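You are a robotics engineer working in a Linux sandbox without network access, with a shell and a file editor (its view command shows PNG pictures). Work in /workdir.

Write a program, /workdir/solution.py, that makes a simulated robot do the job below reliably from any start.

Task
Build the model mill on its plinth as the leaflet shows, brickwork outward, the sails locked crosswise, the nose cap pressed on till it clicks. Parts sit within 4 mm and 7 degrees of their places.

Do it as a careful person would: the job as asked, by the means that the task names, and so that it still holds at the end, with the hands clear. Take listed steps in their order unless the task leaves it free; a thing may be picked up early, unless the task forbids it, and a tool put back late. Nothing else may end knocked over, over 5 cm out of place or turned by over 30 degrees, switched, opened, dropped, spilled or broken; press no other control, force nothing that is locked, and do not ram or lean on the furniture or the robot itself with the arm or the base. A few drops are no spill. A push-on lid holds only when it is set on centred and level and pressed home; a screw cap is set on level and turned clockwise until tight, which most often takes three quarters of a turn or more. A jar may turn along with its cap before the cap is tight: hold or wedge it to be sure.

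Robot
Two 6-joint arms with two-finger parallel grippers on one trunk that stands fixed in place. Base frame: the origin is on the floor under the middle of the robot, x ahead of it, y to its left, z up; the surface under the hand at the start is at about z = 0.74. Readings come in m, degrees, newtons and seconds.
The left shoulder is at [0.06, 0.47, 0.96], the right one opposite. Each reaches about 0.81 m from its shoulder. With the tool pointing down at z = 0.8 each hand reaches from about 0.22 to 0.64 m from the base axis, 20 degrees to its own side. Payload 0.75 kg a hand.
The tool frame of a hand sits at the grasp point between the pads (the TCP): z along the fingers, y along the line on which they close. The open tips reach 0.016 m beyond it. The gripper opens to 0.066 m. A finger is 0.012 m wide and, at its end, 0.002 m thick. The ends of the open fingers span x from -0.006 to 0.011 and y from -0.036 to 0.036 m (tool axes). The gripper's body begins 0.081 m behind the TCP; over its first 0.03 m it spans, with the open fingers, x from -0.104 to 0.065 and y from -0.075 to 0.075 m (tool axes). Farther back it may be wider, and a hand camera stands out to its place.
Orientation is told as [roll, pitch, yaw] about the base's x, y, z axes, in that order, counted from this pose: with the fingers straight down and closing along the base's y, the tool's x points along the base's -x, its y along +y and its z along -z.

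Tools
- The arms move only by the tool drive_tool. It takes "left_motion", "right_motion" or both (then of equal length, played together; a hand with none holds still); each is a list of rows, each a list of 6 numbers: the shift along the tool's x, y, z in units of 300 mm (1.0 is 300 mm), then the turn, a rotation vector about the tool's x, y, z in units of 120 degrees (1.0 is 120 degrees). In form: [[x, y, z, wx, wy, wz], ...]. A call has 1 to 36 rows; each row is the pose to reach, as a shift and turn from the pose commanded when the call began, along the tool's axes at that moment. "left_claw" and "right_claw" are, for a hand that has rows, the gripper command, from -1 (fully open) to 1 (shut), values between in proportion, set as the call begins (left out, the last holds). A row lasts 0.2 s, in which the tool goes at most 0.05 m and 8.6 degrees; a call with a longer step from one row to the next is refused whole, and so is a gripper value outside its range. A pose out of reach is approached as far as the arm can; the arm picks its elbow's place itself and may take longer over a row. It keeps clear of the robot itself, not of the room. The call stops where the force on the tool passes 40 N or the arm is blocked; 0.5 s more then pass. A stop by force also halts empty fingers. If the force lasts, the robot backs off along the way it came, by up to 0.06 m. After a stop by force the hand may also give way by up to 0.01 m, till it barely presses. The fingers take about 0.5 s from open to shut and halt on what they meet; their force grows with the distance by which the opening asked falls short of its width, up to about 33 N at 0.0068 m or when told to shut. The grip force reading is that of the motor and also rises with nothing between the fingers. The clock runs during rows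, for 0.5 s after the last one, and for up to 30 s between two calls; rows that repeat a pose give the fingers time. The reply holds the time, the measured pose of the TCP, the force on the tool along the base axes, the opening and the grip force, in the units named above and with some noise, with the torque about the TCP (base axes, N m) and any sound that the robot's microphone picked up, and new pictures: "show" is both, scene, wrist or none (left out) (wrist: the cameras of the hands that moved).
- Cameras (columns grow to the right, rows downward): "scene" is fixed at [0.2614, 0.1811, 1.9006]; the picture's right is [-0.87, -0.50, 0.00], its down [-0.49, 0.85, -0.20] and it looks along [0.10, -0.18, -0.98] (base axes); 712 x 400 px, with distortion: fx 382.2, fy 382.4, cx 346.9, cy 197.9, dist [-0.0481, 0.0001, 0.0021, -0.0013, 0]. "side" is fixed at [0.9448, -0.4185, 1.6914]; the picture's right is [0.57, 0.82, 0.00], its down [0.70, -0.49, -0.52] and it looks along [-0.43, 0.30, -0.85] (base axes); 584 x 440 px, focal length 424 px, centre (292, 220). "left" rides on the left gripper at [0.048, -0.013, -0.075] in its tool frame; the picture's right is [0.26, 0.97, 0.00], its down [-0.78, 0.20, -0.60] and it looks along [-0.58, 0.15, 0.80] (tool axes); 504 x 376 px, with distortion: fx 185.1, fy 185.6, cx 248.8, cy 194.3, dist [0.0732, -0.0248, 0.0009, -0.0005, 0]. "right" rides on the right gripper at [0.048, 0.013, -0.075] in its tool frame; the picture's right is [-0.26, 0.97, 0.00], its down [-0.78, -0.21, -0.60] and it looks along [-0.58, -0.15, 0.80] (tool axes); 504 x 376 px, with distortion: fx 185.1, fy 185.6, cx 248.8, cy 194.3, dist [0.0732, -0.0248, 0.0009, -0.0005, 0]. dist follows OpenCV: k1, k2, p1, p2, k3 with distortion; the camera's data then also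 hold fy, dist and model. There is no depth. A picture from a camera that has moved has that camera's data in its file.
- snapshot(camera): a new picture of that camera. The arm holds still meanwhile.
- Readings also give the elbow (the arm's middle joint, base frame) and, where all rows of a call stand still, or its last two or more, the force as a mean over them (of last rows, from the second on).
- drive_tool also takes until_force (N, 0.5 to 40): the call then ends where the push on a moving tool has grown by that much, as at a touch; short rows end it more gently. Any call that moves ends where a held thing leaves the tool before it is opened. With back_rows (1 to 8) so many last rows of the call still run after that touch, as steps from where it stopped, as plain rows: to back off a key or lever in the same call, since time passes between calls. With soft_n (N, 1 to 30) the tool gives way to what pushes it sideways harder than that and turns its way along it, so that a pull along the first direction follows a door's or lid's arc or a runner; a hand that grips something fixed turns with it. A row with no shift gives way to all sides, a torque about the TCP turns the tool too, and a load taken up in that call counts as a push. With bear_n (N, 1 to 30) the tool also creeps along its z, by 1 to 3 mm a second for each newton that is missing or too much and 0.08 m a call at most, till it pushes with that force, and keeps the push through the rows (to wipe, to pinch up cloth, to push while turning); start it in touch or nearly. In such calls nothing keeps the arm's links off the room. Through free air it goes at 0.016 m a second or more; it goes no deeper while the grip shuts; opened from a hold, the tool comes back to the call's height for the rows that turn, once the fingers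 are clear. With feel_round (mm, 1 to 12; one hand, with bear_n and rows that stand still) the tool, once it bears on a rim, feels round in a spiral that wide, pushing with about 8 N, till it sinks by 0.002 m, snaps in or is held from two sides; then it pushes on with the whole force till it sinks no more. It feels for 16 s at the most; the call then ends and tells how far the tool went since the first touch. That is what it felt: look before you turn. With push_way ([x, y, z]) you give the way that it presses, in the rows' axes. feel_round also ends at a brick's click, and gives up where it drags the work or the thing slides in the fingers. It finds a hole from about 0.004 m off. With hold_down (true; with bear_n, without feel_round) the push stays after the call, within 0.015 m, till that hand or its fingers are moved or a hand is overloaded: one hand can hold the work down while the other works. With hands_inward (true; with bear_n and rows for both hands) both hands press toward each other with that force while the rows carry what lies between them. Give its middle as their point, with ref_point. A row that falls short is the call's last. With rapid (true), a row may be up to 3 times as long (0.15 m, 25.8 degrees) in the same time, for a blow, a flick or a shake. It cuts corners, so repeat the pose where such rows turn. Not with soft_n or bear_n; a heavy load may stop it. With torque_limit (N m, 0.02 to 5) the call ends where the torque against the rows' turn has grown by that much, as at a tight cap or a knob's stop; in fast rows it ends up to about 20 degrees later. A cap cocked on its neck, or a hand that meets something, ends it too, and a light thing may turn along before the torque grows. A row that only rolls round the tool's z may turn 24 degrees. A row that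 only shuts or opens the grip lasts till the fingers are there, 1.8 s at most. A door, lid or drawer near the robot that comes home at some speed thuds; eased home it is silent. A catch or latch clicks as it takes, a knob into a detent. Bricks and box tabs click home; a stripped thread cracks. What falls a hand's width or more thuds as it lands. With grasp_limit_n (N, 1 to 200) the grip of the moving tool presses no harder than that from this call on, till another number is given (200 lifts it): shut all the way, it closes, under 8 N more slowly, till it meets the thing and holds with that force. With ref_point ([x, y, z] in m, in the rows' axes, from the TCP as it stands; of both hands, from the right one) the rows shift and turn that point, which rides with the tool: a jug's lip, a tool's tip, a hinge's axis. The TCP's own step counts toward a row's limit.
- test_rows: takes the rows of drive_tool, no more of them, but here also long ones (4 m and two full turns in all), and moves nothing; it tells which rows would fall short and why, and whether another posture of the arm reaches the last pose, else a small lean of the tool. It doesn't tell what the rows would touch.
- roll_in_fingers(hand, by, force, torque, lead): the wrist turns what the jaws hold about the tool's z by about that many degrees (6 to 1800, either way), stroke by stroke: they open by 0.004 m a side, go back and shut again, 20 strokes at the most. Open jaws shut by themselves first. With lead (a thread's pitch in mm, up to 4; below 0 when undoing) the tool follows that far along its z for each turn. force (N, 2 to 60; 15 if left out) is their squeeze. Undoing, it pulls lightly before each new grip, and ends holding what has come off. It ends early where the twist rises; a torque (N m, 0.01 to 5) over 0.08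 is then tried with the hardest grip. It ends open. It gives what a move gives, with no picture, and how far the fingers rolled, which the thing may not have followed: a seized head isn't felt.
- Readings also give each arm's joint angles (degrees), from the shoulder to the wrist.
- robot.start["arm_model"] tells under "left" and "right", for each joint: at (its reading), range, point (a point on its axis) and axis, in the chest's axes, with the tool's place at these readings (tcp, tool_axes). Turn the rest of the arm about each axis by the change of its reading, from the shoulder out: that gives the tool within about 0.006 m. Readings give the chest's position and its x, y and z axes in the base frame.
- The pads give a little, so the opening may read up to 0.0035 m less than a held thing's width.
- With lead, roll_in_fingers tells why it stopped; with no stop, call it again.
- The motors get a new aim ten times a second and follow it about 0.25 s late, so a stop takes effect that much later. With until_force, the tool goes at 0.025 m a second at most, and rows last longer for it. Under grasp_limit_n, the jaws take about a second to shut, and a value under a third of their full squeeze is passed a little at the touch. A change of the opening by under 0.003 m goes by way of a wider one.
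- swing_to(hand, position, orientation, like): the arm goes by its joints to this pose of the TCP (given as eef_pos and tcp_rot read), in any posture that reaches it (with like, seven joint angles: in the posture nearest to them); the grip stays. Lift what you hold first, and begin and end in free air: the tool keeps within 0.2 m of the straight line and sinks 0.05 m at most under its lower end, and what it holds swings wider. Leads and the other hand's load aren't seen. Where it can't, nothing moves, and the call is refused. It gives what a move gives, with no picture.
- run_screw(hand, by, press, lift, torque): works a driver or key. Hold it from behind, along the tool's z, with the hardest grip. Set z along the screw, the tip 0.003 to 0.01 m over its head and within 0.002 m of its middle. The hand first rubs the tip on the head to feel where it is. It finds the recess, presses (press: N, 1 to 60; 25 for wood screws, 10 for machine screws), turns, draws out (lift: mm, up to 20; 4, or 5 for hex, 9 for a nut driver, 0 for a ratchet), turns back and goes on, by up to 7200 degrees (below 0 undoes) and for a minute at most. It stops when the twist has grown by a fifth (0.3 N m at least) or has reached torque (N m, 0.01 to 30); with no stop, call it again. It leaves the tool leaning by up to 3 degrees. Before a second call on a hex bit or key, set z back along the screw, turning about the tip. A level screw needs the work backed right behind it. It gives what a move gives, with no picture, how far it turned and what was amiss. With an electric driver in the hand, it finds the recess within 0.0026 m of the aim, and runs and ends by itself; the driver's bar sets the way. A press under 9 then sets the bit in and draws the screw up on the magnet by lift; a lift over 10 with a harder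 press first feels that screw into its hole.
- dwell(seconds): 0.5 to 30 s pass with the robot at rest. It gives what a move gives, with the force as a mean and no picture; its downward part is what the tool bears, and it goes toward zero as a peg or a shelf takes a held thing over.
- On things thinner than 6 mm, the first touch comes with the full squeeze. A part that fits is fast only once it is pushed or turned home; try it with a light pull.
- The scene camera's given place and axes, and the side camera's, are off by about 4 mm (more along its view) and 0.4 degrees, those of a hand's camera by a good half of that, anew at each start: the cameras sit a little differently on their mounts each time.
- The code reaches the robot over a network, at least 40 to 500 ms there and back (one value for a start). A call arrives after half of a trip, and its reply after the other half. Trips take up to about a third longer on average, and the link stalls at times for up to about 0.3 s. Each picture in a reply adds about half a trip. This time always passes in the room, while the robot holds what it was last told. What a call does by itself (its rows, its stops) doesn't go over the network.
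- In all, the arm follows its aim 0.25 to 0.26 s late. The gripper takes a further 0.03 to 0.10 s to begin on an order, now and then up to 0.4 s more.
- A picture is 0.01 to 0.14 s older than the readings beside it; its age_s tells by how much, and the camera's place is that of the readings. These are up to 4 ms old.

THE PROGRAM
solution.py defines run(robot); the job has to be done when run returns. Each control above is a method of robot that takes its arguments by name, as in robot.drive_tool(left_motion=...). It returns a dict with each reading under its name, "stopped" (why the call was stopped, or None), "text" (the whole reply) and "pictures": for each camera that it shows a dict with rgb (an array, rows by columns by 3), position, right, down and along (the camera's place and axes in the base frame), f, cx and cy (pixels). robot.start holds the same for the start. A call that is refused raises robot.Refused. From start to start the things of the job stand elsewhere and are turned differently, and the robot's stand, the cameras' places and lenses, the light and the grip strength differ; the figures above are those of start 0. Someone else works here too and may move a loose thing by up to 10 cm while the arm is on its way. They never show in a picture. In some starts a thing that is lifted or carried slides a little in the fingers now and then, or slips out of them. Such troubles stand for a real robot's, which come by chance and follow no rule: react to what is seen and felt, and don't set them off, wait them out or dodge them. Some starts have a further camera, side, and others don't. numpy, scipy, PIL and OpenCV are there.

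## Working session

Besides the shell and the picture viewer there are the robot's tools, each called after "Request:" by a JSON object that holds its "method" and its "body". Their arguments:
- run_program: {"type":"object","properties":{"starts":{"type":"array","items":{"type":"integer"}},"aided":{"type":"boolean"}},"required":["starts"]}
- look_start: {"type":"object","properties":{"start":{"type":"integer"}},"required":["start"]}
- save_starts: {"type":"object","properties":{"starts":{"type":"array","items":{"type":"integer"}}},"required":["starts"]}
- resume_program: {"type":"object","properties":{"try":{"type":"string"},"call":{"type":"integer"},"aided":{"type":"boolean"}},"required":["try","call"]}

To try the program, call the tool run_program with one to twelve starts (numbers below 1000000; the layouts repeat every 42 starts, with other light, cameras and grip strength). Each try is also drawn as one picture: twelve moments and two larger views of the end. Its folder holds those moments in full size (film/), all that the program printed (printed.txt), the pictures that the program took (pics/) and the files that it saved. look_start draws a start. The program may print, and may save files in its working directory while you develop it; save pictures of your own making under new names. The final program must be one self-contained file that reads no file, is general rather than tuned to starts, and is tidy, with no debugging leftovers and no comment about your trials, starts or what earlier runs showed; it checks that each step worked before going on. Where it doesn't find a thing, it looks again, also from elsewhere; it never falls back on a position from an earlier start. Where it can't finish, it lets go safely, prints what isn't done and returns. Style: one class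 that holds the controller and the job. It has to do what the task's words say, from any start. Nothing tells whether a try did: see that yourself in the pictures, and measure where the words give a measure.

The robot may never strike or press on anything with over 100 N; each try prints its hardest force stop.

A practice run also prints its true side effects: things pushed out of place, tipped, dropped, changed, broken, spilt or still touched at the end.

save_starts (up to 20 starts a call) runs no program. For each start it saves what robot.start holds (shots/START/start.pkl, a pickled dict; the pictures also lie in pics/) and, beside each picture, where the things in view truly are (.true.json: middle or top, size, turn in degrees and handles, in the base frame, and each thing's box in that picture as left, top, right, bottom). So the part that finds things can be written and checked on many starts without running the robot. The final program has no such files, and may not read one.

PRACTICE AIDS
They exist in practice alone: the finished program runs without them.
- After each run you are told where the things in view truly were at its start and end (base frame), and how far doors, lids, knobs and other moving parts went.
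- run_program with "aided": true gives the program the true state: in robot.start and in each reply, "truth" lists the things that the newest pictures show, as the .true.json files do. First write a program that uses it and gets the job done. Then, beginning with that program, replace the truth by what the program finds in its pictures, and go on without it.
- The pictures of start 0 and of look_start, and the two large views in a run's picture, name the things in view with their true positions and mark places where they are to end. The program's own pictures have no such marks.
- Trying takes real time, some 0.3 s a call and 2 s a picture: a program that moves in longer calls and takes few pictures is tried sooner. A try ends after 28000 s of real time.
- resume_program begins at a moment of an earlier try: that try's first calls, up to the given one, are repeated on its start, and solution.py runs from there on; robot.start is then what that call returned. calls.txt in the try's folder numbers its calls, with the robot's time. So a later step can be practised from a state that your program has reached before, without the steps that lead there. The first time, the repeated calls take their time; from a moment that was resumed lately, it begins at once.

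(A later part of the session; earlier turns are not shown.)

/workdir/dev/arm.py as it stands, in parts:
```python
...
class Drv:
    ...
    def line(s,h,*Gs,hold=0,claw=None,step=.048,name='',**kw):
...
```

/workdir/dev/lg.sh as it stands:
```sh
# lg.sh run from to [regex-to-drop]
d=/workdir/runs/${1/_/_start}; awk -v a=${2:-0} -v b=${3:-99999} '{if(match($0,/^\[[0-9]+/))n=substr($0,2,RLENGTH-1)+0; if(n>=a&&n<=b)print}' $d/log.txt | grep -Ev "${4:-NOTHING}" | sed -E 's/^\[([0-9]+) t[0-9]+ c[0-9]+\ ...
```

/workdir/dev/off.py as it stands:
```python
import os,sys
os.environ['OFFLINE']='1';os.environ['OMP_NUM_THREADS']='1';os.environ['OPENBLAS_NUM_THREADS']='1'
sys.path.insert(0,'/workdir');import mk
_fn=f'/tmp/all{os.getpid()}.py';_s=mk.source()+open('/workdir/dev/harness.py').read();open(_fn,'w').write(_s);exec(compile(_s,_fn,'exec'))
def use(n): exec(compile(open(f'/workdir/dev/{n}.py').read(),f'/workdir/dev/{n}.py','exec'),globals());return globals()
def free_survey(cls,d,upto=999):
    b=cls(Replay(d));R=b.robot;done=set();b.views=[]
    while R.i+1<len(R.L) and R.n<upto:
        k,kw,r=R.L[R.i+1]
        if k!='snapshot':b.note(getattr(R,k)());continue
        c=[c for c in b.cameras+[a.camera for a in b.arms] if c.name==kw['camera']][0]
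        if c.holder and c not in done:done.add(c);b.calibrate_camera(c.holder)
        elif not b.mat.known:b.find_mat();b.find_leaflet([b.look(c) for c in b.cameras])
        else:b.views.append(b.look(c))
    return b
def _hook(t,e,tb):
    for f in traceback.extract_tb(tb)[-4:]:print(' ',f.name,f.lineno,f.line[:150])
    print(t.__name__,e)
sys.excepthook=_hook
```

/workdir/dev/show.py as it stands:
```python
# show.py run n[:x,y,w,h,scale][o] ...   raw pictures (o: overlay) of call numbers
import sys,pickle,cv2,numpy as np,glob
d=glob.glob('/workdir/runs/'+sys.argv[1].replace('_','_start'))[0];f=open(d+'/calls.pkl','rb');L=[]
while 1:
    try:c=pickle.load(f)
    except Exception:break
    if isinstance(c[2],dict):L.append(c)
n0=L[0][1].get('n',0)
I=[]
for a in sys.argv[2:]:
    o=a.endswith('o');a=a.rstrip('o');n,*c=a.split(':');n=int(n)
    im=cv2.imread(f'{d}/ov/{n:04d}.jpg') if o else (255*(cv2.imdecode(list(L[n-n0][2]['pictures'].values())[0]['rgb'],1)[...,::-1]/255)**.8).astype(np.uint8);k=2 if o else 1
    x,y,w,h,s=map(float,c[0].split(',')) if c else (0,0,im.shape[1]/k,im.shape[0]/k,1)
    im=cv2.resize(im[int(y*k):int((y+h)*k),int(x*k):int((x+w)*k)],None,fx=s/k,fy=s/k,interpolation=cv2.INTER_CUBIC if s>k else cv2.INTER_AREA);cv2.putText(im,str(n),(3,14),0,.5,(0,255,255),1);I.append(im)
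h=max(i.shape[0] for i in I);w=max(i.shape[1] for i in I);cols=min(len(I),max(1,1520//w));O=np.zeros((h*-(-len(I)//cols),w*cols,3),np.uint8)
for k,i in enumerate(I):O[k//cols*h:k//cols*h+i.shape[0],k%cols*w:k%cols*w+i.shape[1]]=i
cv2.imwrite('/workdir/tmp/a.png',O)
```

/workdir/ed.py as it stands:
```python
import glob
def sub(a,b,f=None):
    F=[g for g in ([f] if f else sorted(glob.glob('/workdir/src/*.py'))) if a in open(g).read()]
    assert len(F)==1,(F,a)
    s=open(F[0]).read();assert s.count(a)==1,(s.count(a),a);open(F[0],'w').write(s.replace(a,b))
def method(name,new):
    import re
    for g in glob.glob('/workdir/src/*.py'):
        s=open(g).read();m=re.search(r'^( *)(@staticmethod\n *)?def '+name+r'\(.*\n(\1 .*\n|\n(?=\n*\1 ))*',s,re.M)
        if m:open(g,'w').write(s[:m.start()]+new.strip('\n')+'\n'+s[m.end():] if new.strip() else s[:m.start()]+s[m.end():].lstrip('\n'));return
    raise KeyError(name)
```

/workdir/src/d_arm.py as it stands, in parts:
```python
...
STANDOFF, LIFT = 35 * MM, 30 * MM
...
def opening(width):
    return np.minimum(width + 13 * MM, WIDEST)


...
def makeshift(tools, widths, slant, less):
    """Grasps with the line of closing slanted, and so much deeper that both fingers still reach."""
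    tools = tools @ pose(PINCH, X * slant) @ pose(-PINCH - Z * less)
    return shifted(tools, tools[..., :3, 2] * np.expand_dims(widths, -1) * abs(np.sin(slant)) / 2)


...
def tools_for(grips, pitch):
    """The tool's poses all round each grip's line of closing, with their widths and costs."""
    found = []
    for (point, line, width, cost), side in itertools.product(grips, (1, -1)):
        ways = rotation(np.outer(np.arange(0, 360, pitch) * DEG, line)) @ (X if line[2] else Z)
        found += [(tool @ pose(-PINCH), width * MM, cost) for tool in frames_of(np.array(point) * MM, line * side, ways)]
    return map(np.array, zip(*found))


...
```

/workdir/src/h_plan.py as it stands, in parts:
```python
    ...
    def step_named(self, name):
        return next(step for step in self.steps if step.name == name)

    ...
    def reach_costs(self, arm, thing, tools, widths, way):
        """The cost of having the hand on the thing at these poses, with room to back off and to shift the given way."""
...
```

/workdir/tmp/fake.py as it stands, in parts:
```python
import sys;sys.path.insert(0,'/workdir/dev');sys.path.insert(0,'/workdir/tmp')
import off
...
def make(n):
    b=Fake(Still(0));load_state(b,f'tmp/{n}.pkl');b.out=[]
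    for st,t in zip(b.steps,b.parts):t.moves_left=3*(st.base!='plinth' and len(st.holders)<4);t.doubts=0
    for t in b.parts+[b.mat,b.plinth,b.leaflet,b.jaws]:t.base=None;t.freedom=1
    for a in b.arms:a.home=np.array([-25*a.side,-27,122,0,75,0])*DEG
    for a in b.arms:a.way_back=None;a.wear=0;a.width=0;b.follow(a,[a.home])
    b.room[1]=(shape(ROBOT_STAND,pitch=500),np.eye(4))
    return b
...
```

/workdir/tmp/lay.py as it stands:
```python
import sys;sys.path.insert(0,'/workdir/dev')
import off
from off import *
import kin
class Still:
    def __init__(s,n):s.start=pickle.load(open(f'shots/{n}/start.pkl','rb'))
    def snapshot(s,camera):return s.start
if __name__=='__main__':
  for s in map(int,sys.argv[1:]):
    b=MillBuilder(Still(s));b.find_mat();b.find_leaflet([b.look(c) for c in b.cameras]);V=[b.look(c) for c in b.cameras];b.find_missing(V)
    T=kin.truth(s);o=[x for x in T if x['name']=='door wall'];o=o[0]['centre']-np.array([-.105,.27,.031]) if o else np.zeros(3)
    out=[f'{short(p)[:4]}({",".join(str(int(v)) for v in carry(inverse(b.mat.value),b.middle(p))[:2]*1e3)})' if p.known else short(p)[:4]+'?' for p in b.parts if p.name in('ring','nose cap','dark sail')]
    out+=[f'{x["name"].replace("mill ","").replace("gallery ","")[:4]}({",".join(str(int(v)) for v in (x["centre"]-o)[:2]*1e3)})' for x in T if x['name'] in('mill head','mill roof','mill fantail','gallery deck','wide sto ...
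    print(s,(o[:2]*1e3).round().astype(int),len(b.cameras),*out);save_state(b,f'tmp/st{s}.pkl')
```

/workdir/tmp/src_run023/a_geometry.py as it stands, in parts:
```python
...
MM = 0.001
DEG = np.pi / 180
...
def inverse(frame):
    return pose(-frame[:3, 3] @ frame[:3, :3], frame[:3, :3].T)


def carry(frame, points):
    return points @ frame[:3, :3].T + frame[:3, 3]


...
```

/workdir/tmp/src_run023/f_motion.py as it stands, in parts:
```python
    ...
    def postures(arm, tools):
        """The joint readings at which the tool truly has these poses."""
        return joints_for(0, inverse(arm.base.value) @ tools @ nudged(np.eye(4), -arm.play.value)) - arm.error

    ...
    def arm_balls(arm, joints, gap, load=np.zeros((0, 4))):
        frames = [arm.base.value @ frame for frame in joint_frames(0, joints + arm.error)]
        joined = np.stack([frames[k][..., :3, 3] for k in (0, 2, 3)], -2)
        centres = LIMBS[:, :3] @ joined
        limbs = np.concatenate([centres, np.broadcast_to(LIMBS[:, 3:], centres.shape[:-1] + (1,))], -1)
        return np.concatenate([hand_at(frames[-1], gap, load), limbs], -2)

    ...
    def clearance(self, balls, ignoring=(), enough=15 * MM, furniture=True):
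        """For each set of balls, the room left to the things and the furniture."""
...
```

```bash
cd /workdir && python3 - <<'E'
from ed import *
sub("@ (X if line[2] else Z)","@ (Y if line[2] else Z)")
E
python3 tmp/fan2.py sv22 sv27 sv28 sv30 sv37 sv40 sv110 sv41 sv45 sv48 sv77 sv100
```

```text
sv22 [0.525  0.0032]
   early rF 5.7(s27 l0 r0.8 p0.5 a39 x4.1) rE 10.1(s27 l0 r5.9 p4.2 a45 x3.7) rC 8.8(s-9 l2 r4.6 p1.1 a43 x3.2) rC 15.1(s-36 l2 r4.7 p2.9 a42 x9.4)
   late  rF 8.6(s27 l0 r3.2 p0.8 a27 x4.6)
sv27 [0.5202 0.099 ]
   early lF 6.8(s-27 l0 r0.9 p0.1 a45 x5.1) lE 7.9(s27 l0 r3.7 p1.4 a45 x3.7) lC 4.7(s-9 l0 r3.3 p1.2 a48 x0.4) lC 4.8(s9 l0 r3.4 p2.4 a48 x0.4)
   late  
sv28 [ 0.5201 -0.0001]
   early rF 5.6(s27 l0 r0.7 p0.3 a39 x4.1) rE 8.2(s27 l0 r4.0 p2.4 a45 x3.7) rC 8.0(s9 l2 r3.8 p3.0 a49 x3.2) rC 12.8(s-36 l0 r5.2 p3.0 a42 x6.6)
   late  rF 8.4(s27 l0 r3.0 p0.4 a27 x4.6)
sv30 [0.5211 0.0054]
   early rF 5.8(s18 l0 r3.0 p2.4 a35 x1.9) rE 8.3(s-27 l0 r4.1 p1.8 a45 x3.7) rC 3.9(s9 l0 r2.5 p1.5 a49 x0.4) rC 4.7(s-9 l0 r3.3 p2.8 a49 x0.4)
   late  rF 5.6(s18 l0 r2.8 p2.4 a35 x1.9)
sv37 [ 0.5314 -0.0015]
   early rF 6.2(s27 l0 r1.3 p1.0 a39 x4.1) rE 21.6(s-18 l4 r5.4 p2.3 a35 x15.7) rC 18.7(s-9 l4 r3.2 p1.2 a43 x14.5) rC 19.2(s0 l4 r4.1 p1.0 a35 x14.1)
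   late  rF 9.0(s27 l0 r3.7 p1.4 a26 x4.6)
sv40 [ 0.524  -0.0013]
   early rF 5.7(s27 l0 r0.8 p0.5 a39 x4.1) rE 9.3(s27 l0 r5.1 p3.6 a45 x3.7) rC 15.7(s-36 l2 r5.3 p3.2 a42 x9.4) rC 19.0(s0 l4 r3.9 p0.9 a35 x14.1)
   late  rF 8.5(s27 l0 r3.1 p0.7 a26 x4.6)
sv110 [ 0.5256 -0.0148]
   early rF 7.8(s27 l0 r2.9 p2.6 a39 x4.1) rE 10.7(s-27 l2 r3.7 p3.3 a39 x6.5) rC 19.7(s0 l4 r4.7 p1.9 a35 x14.1) rC 20.0(s-9 l4 r4.6 p2.9 a43 x14.5)
   late  rF 10.2(s27 l0 r4.8 p2.4 a27 x4.6)
sv41 [0.4739 0.0971]
   early lF 1.3(s-9 l0 r0.2 p0.0 a51 x0.7) lE 1.4(s9 l0 r0.5 p0.0 a59 x0.4) lC 1.1(s0 l0 r0.1 p0.0 a60 x0.0) lC 1.7(s-9 l0 r0.3 p0.0 a59 x0.4) rF 26.5(s-36 l4 r4.1 p2.8 a40 x21.6)
   late  rF 13.3(s27 l2 r6.0 p3.8 a27 x6.5)
sv45 [0.474  0.0502]
   early lF 3.9(s-18 l0 r0.9 p0.6 a42 x2.6) lE 7.8(s27 l0 r3.6 p0.7 a45 x3.7) lC 2.7(s9 l0 r1.3 p0.8 a48 x0.4) lC 3.8(s-9 l0 r2.4 p0.4 a48 x0.4) rF 3.4(s-18 l0 r0.8 p0.5 a43 x1.8) rE 7.3(s27 l0 r3.1 p1.0 a45 x3.7) rC 3.4(s9 l0 r2.0 p1.0 a49 x0.4) rC 3.7(s-9 l0 r2.3 p1.9 a49 x0.4)
   late  rF 3.6(s18 l0 r0.9 p0.4 a36 x1.9) rC 21.0(s18 l4 r4.3 p1.7 a46 x15.7) rC 32.4(s18 l2 r27.0 p2.2 a46 x4.4)
sv48 [0.4894 0.0386]
   early lF 3.4(s-18 l0 r0.4 p0.1 a42 x2.6) lE 8.7(s27 l0 r4.5 p0.8 a45 x3.7) lC 2.2(s9 l0 r0.8 p0.2 a48 x0.4) lC 3.9(s-9 l0 r2.5 p0.1 a48 x0.4) rF 3.3(s-18 l0 r0.6 p0.4 a42 x1.8) rE 7.4(s-27 l0 r3.2 p1.1 a45 x3.7) rC 3.2(s9 l0 r1.8 p0.9 a49 x0.4) rC 3.5(s-9 l0 r2.1 p1.7 a49 x0.4)
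   late  rF 3.4(s18 l0 r0.7 p0.2 a36 x1.9) rC 21.1(s18 l4 r4.4 p1.4 a46 x15.7) rC 31.9(s18 l2 r26.5 p1.9 a46 x4.4)
sv77 [0.4785 0.0535]
   early lF 4.9(s-18 l0 r1.9 p1.6 a42 x2.6) lE 8.0(s27 l0 r3.8 p1.1 a45 x3.7) lC 3.7(s9 l0 r2.3 p1.8 a48 x0.4) lC 4.4(s-9 l0 r2.9 p0.9 a48 x0.4) rF 3.1(s-18 l0 r0.5 p0.2 a43 x1.8) rE 7.4(s-27 l0 r3.2 p0.7 a45 x3.7) rC 2.8(s-9 l0 r1.4 p1.0 a49 x0.4) rC 2.9(s9 l0 r1.4 p0.5 a49 x0.4)
   late  rF 3.3(s18 l0 r0.6 p0.1 a36 x1.9) rC 52.9(s-18 l4 r36.2 p1.6 a46 x15.7)
sv100 [ 0.4685 -0.0042]
   early lF 11.3(s-27 l2 r4.2 p3.4 a39 x6.7) rF 2.2(s9 l0 r1.0 p0.6 a37 x0.5) rE 2.8(s18 l0 r0.7 p0.0 a56 x1.7) rC 1.2(s0 l0 r0.2 p0.0 a54 x0.0) rC 1.7(s9 l0 r0.2 p0.0 a54 x0.4)
   late  rF 2.2(s9 l0 r1.0 p0.6 a37 x0.5) rE 56.0(s-36 l4 r34.8 p0.2 a49 x20.7) rC 9.0(s9 l2 r4.8 p2.3 a58 x3.2) rC 19.1(s9 l4 r3.6 p1.7 a58 x14.5)
```

```bash
cd /workdir && cat > tmp/fan3.py <<'E'
import sys;sys.path.insert(0,'/workdir/tmp')
from fake import *
for n in sys.argv[1:]:
    b=make(n);st=b.step_named('fantail');t=b.parts[b.steps.index(st)];L=t.model.likenesses
    arm=min(b.arms,key=lambda a:np.linalg.norm(a.shoulder-t.value[:3,3]));print(n,b.mat.value[:2,3],arm.name,np.linalg.norm(arm.shoulder-t.value[:3,3]).round(4))
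    for tilt in (20.4,28,35,42):
      o=[]
      for sl in (0,4.5,9,13.5):
        best=(np.inf,)
        for sg in (1,-1)[:1+bool(sl)]:
          w=39.3*np.cos((tilt-20.4)*DEG)
          T0,W,_=tools_for([((0,0,18.85),X*np.cos(tilt*DEG)+Z*np.sin(tilt*DEG),w,0)],2.5)
          T=(t.value@makeshift(L[:,None]@T0,W,sl*sg*DEG,0)).reshape(-1,4,4)
          c=b.reach_costs(arm,t,T,W[0],Z*LIFT);i=c.argmin()
          if c[i]<best[0]:
            P=b.postures(arm,T[i]);B=b.arm_balls(arm,P,opening(W[0]));g=b.clearance(B[:,None,:],[t],24*MM);k=g.argmin()
            best=(c[i],f's{sl*sg:.0f} {c[i]:.1f}(J{P[1]/DEG:.0f},{P[2]/DEG:.0f},{P[4]/DEG:.0f} a{np.degrees(np.arcsin(-T[i][2,2])):.0f} g{g[k]*1e3:.0f}@{",".join(str(int(v)) for v in carry(inverse(T[i]),B[k,:3])*1e3)})')
        o.append(best[-1])
      print('  ',tilt,*o)
E
python3 tmp/fan3.py sv22 sv27 sv28 sv37 sv40 sv110 sv45; grep -n "def clearance" -A22 src/*.py; grep -n "def arm_balls" -A14 src/*.py;  grep -n "def gaps_to" -A22 src/*.py
```

```text
sv22 [0.525  0.0032] right 0.7665
   20.4 inf inf s-9 4.7(J69,36,30 a45 g0@52,14,-81) s-14 4.2(J68,40,25 a42 g0@8,-27,14)
   28 s0 4.2(J69,35,33 a47 g1@52,14,-81) s-4 3.1(J69,36,31 a45 g2@8,-27,14) s-9 5.1(J68,40,26 a42 g-0@8,-27,14) s-14 44.7(J68,43,24 a38 g-3@8,-27,14)
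   35 s0 2.7(J68,39,28 a44 g1@8,-26,14) s4 4.3(J69,36,31 a46 g1@52,14,-81) s-9 53.2(J70,38,31 a39 g-3@8,-26,14) inf
   42 s0 34.6(J69,38,31 a41 g-2@8,-25,14) s-4 27.1(J68,39,30 a44 g-1@0,25,14) s9 27.0(J69,36,30 a45 g-1@8,-25,14) inf
sv27 [0.5202 0.099 ] left 0.7504
   20.4 s0 5.8(J70,32,39 a50 g0@52,-14,-81) s4 3.9(J69,34,36 a50 g2@52,-14,-81) s9 2.5(J67,39,30 a47 g2@52,-14,-81) s14 4.9(J66,43,26 a44 g-1@1,43,-46)
   28 s0 1.9(J67,38,32 a48 g4@52,-14,-81) s-4 2.7(J66,42,29 a47 g2@14,-42,-46) s9 41.1(J66,43,27 a43 g-3@-11,42,-46) inf
   35 s0 3.3(J66,42,29 a45 g-0@-11,42,-46) s-4 2.8(J67,39,31 a47 g1@8,26,14) s-9 29.8(J69,35,35 a49 g-2@11,61,-97) inf
   42 inf s4 31.7(J66,42,30 a45 g-2@14,-41,-46) s9 6.5(J69,35,36 a49 g-1@0,-25,14) inf
sv28 [ 0.5201 -0.0001] right 0.7606
   20.4 inf s-4 23.8(J70,32,35 a48 g-1@52,14,-81) s-9 4.0(J68,38,28 a45 g-0@52,14,-81) s14 4.3(J67,41,26 a44 g0@0,27,14)
   28 s0 3.5(J68,37,31 a47 g1@52,14,-81) s-4 2.3(J68,38,29 a45 g2@8,-27,14) s-9 5.5(J69,38,29 a43 g-0@8,-27,14) s-14 45.3(J68,41,26 a40 g-3@8,-27,14)
   35 s0 2.4(J67,40,29 a45 g1@0,26,14) s4 3.6(J68,38,30 a46 g1@52,14,-81) s-9 52.6(J69,40,28 a39 g-3@8,-26,14) inf
   42 s0 33.5(J68,40,29 a41 g-2@8,-25,14) s-4 26.2(J69,37,32 a45 g-1@0,25,14) s-9 7.2(J70,34,35 a48 g-1@0,25,14) s14 41.9(J69,35,31 a45 g-3@52,14,-81)
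sv37 [ 0.5314 -0.0015] right 0.7685
   20.4 inf inf s-9 39.0(J69,38,27 a43 g-3@52,14,-81) s-14 5.4(J69,37,27 a41 g-0@8,-27,14)
   28 s0 35.5(J69,36,31 a44 g-2@52,14,-81) s-4 4.0(J69,38,28 a43 g1@52,14,-81) s-9 6.6(J69,38,28 a41 g-1@8,-27,14) s-14 48.5(J69,40,25 a38 g-3@8,-27,14)
   35 s0 3.7(J68,40,26 a42 g1@8,-26,14) s-4 28.9(J68,41,26 a40 g-1@8,-26,14) inf inf
   42 s0 38.1(J69,39,28 a40 g-2@8,-25,14) s-4 30.9(J70,36,32 a44 g-2@0,25,14) s9 37.4(J69,37,28 a43 g-2@52,14,-81) inf
sv40 [ 0.524  -0.0013] right 0.7624
   20.4 inf inf s-9 4.7(J69,37,28 a44 g-0@52,14,-81) s14 4.4(J68,40,26 a43 g1@0,27,14)
   28 s0 4.4(J69,36,31 a46 g1@52,14,-81) s-4 2.9(J69,37,29 a45 g2@8,-27,14) s-9 5.2(J68,41,24 a41 g-0@8,-27,14) s-14 43.3(J68,43,22 a38 g-3@8,-27,14)
   35 s0 2.6(J68,40,27 a43 g1@8,-26,14) s4 4.4(J69,37,30 a45 g0@52,14,-81) s-9 50.8(J70,39,29 a39 g-3@8,-26,14) inf
   42 s0 32.3(J69,39,29 a41 g-2@8,-25,14) s-4 25.4(J70,36,32 a45 g-1@0,25,14) s9 25.0(J69,37,28 a45 g-1@8,-25,14) inf
sv110 [ 0.5256 -0.0148] right 0.7564
   20.4 inf inf inf s14 5.8(J69,39,26 a40 g-0@-90,0,-122)
   28 inf s-4 30.1(J70,36,29 a42 g-2@52,14,-81) s-9 6.4(J69,40,24 a39 g-0@8,-27,14) s-14 48.3(J70,39,25 a37 g-3@10,-62,-79)
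   35 s0 4.8(J69,39,27 a41 g-0@52,14,-81) s-4 32.8(J69,39,26 a39 g-2@10,-62,-79) inf inf
   42 s0 44.6(J69,38,29 a39 g-3@10,-62,-79) s4 33.7(J70,35,30 a42 g-2@10,-62,-79) inf inf
sv45 [0.474  0.0502] left 0.7426
   20.4 s0 4.8(J69,34,41 a50 g1@52,-14,-81) s4 2.6(J68,38,36 a49 g2@52,-14,-81) s9 1.3(J67,40,33 a48 g2@8,27,14) s14 3.8(J66,44,27 a45 g-0@8,27,14)
   28 s0 1.1(J67,38,35 a50 g4@8,27,14) s4 1.5(J65,44,28 a46 g1@8,27,14) s9 4.8(J65,45,27 a44 g-1@8,27,14) s14 47.9(J66,45,28 a42 g-3@8,27,14)
   35 s0 1.5(J66,43,32 a48 g1@0,-26,14) s-4 1.7(J67,40,33 a49 g1@8,26,14) s-9 4.1(J69,34,39 a50 g2@8,26,14) inf
   42 s0 33.1(J68,39,36 a44 g-2@8,25,14) s4 26.0(J67,41,35 a47 g-1@0,-25,14) s9 5.1(J67,41,33 a49 g-1@0,-25,14) s-14 6.4(J69,36,37 a50 g-1@11,61,-96)
src/f_motion.py:21:    def clearance(self, balls, ignoring=(), enough=15 * MM, furniture=True):
src/f_motion.py-22-        """For each set of balls, the room left to the things and the furniture."""
src/f_motion.py-23-        flat = balls.reshape(-1, 4)
src/f_motion.py-24-        gaps = np.full(len(flat), enough)
src/f_motion.py-25-        low, high = (flat[:, :3] - flat[:, 3:]).min(0), (flat[:, :3] + flat[:, 3:]).max(0)
src/f_motion.py-26-        for model, frame in self.room * furniture + [(thing.model, self.where(thing)) for thing in self.things() if thing not in ignoring]:
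src/f_motion.py-27-            centre = carry(frame, model.centre)
src/f_motion.py-28-            if np.linalg.norm(centre - np.clip(centre, low, high)) < model.radius + enough:
src/f_motion.py-29-                gaps = np.minimum(gaps, gaps_to(model, frame, flat, enough))
src/f_motion.py-30-        return gaps.reshape(balls.shape[:-1]).min(-1)
src/f_motion.py-31-
src/f_motion.py-32-    def arm_clearance(self, arm, postures, enough=15 * MM):
src/f_motion.py-33-        """The room that the arm has in these postures, with what it holds and with the other arm where it is."""
src/f_motion.py-34-        other = self.other(arm)
src/f_motion.py-35-        balls = self.arm_balls(arm, postures, arm.gap, self.load_balls(arm))
src/f_motion.py-36-        return np.minimum(self.clearance(balls, [arm.load], enough), least_gap(balls, self.arm_balls(other, other.joints, other.gap)))
src/f_motion.py-37-
src/f_motion.py-38-    def send(self, arm, aims, **options):
src/f_motion.py-39-        """Plays commanded poses as rows."""
src/f_motion.py-40-        poses = [arm.commanded]
src/f_motion.py-41-        for aim in aims:
src/f_motion.py-42-            start, (distance, angle) = poses[-1], apart(poses[-1], aim)
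src/f_motion.py-43-            count = int(max(distance / 0.048, angle / (8.3 * DEG))) + 1
src/f_motion.py:9:    def arm_balls(arm, joints, gap, load=np.zeros((0, 4))):
src/f_motion.py-10-        frames = [arm.base.value @ frame for frame in joint_frames(0, joints + arm.error)]
src/f_motion.py-11-        joined = np.stack([frames[k][..., :3, 3] for k in (0, 2, 3)], -2)
src/f_motion.py-12-        centres = LIMBS[:, :3] @ joined
src/f_motion.py-13-        limbs = np.concatenate([centres, np.broadcast_to(LIMBS[:, 3:], centres.shape[:-1] + (1,))], -1)
src/f_motion.py-14-        return np.concatenate([hand_at(frames[-1], gap, load), limbs], -2)
src/f_motion.py-15-
src/f_motion.py-16-    @staticmethod
src/f_motion.py-17-    def load_balls(arm):
src/f_motion.py-18-        skin = carry(arm.load.value, arm.load.model.skin) if arm.load else np.zeros((0, 3))
src/f_motion.py-19-        return np.c_[skin, np.full(len(skin), 2 * MM)]
src/f_motion.py-20-
src/f_motion.py-21-    def clearance(self, balls, ignoring=(), enough=15 * MM, furniture=True):
src/f_motion.py-22-        """For each set of balls, the room left to the things and the furniture."""
src/f_motion.py-23-        flat = balls.reshape(-1, 4)
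src/a_geometry.py:230:def gaps_to(model, frame, balls, enough):
src/a_geometry.py-231-    """Distance from each ball (x, y, z, radius) to the model; beyond `enough` it is only a lower bound."""
src/a_geometry.py-232-    points = carry(inverse(frame), balls[:, :3])
src/a_geometry.py-233-    gaps = np.linalg.norm(points - np.clip(points, model.low, model.high), axis=1) - balls[:, 3]
src/a_geometry.py-234-    near = np.nonzero(gaps < enough)[0]
src/a_geometry.py-235-    points, radii, least = points[near], balls[near, 3], np.full(len(near), enough)
src/a_geometry.py-236-    for planes, (low, high) in zip(model.planes, model.bounds) if len(near) else ():
src/a_geometry.py-237-        rough = np.linalg.norm(points - np.clip(points, low, high), axis=1)
src/a_geometry.py-238-        close = np.nonzero(rough - radii < least)[0]
src/a_geometry.py-239-        exact = (points[close] @ planes[:, :3].T + planes[:, 3]).max(1)
src/a_geometry.py-240-        exact = np.where(rough[close] > 0, np.maximum(exact, rough[close]), exact)
src/a_geometry.py-241-        least[close] = np.minimum(least[close], exact - radii[close])
src/a_geometry.py-242-    gaps[near] = least
src/a_geometry.py-243-    return gaps
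src/a_geometry.py-244-
src/a_geometry.py-245-
src/a_geometry.py-246-def resting_turns(model, likenesses):
src/a_geometry.py-247-    """The turns in which the model can lie still on a flat surface."""
src/a_geometry.py-248-    hull = ConvexHull(model.corners)
src/a_geometry.py-249-    ups = []
src/a_geometry.py-250-    for normal, offset in zip(hull.equations[:, :3], hull.equations[:, 3]):
src/a_geometry.py-251-        foot = model.balance - normal * (normal @ model.balance + offset)
src/a_geometry.py-252-        slope = np.linalg.norm(np.cross(hull.equations[:, :3], normal), axis=1)
```

```bash
cd /workdir && bash dev/lg.sh 022_101 795 830 'lined' | cut -c1-120 | head -20; cat dev/devcls.py
```

```text
795 look l narrstor:.89 head:.87
795 left [.4 0 .1 -.3 .3 -.7] base [.4 -.4 0 .2 -.4 .8]
795 DONE head [1.8 .9 1 -.2 0 .5]
795 STEP fantail
795 take right fantail cost .5 w 4 slant 0 at [0 0 24] dir [.7 0 -.7]
798 look r fant:.85
800 look r fant:.83
802 look r fant:.78
807 drawn 0 [ .23  .22 16.64]
809 look r fronrail:.38 fant:.75
809 took gap 2.6 2.6 [-.4 .1 -.1 .1 .7 .5]
809 fit fantail right [58.7 41.8 49.6 -39.9 66.9 68.6]
814 look l head:.87 fant:.71
815 look r head:.86 fant:.69
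817 look r head:.81 fant:.75
818 look l head:.88 fant:.75
821 look l head:.88 fant:.66
821 saw [-.1 0 6.8 0 -.2 .1] v0.7 [-.4 0 6.7] base [-.5 -.2 -1 0 -.1 -.2]
823 look l head:.87 fant:.64
823 saw [.1 -.5 .4 .2 -3.4 .3] v0 [.1 -.1 -.3] base [-.7 0 .2 -.3 2 -.3]
def short(t): return ''.join(w[:4] for w in t.name.replace('window ','').split())
def vec(v): return '['+' '.join(f'{x:.1f}' for x in v)+']'
class Dev(MillBuilder):
    limit=2500
    def say(s,*a): log(f'[{s.robot.n} t{s.robot.t:.0f} c{time.process_time():.0f}]',*a)
    def study(s,v,*f,**k):
        v=super().study(v,*f,**k);s.say('  look',v.camera.name[0],' '.join(f'{short(t)}:{x:.2f}'.replace('0.','.') for t,x in v.scores.items() if t in f or x<SURE or t is s.mat))
        if not os.environ.get('OFFLINE') and (f or not hasattr(v,'saved')):
            v.saved=1;os.makedirs('ov',exist_ok=True);cv2.imwrite(f'ov/{v.n:04d}.jpg',overlay(s,v,2,set(v.scores)|set(f)))
        return v
    def snapshot(s,c):
        v=super().snapshot(c);v.n=s.robot.n;return v
    def note(s,r): s.last=r;super().note(r)
    def report(s,w,k):
        if w[:6]=='pushed':s.vig=w[7:10];s.pushed=mmdeg(twist_between(k.seat,k.arm.tool@inverse(k.grip)))[:3];return
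        a=k.thing.holder;o=[w,vec(mmdeg(s.misfit(k.step,k.thing)))]
        if w=='saw':o+=['v'+s.vig,vec(s.pushed)]
        if w!='lined':o+=['base',vec(mmdeg(twist_between(s.base0,s.built[k.step.base].value)))]
        if w[:2]=='sq':
            b=s.other(a);o=[w,vec(mmdeg(twist_between(k.seat,s.where(k.thing)))),'brace',vec((b.tool-s.braced)[:3,3]*1e3),'F',vec(s.last[a.name+'_wrist_force']),vec(s.last[b.name+'_wrist_force'])]
        s.say(' ',*o)
    def brace(s,a): super().brace(a);s.braced=a.tool;s.say(f' braced cost {s.brace_costs.min():.1f} gap',f'{a.gap*1e3:.1f}',vec(a.joints/DEG))
    def fit(s,step,t):
        s.base0=s.built[step.base].value;save_state(s,f'state{s.robot.n:04d}.pkl');s.say(' fit',step.name,t.holder.name,vec(s.postures(t.holder,s.seat(step)@inverse(t.value))/DEG));super().fit(step,t)
    def inspect(s,t):
        try:super().inspect(t)
        finally:
            if hasattr(s,'inspected'):s.say(' inspect',t.name,f'{s.inspected[0]:.2f}',vec(mmdeg(twist_between(s.inspected[2],t.value))),'at',s.spot(t));del s.inspected
    def spot(s,t): return vec(carry(inverse(s.mat.value),s.middle(t))*1e3)+' up '+vec(s.where(t)[2,:3])
    def take(s,arm,t,g):
        s.say(' take',arm.name,t.name,f'cost {s.plan_cost[0]:.1f} w {g[1]*1e3:.0f} slant {g[2]/DEG:.0f} at',vec(carry(g[0],PINCH)*1e3),'dir',vec(g[0][:3,2]))
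        try:super().take(arm,t,g)
        finally:s.say(' took gap',f'{getattr(s,"gripped",0)*1e3:.1f} {arm.gap*1e3:.1f}',vec(mmdeg(twist_between(g[0]@pose(PINCH),inverse(t.value)@pose(PINCH)))) if t.holder is arm else '')
    def add(s,step):
        if s.robot.t>s.limit:raise TimeoutError('limit')
        s.say('STEP',step.name);save_state(s,f'state{s.robot.n:04d}.pkl');super().add(step);s.say('DONE',step.name,vec(mmdeg(twist_between(s.drawn_place(step),s.built[step.name].value))))
    def change_grasp(s,t,f,tk): s.say(' change','pass' if tk else 'lay',vec(carry(inverse(s.mat.value),f[:3,3])*1e3),'up',vec(f[2,:3]));super().change_grasp(t,f,tk)
    def recover(s,t): s.say('TROUBLE',t,'/'.join(f.name for f in traceback.extract_tb(t.__traceback__)[3:]));o=sys.stdout;sys.stdout=None;super().recover(t);sys.stdout=o
    def search(s,t):
        s.say(' search',t.name);save_state(s,f'state{s.robot.n:04d}.pkl');super().search(t);s.say(' found',f'{t.score:.2f}',s.spot(t))
    def survey(s):
        super().survey();s.say('SURVEY',' '.join(f'{short(t)}:{t.score:.2f}'+'?'*(not t.known) for t in s.parts if t.score<.7))
def guarded(b,f):
    try:f()
    except TimeoutError:print('TIME')
    except Exception:log(traceback.format_exc());print('EXC',traceback.format_exc()[-300:])
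    b.say('END',len(b.built)-1,list(b.built)[-1],resource.getrusage(0).ru_maxrss//1024)
```

```bash
cd /workdir && python3 dev/show.py 022_101 814:200,60,110,110,4.5 814:200,60,110,110,4.5o 800:170,90,110,110,4.5
```

```text
(no output)
```

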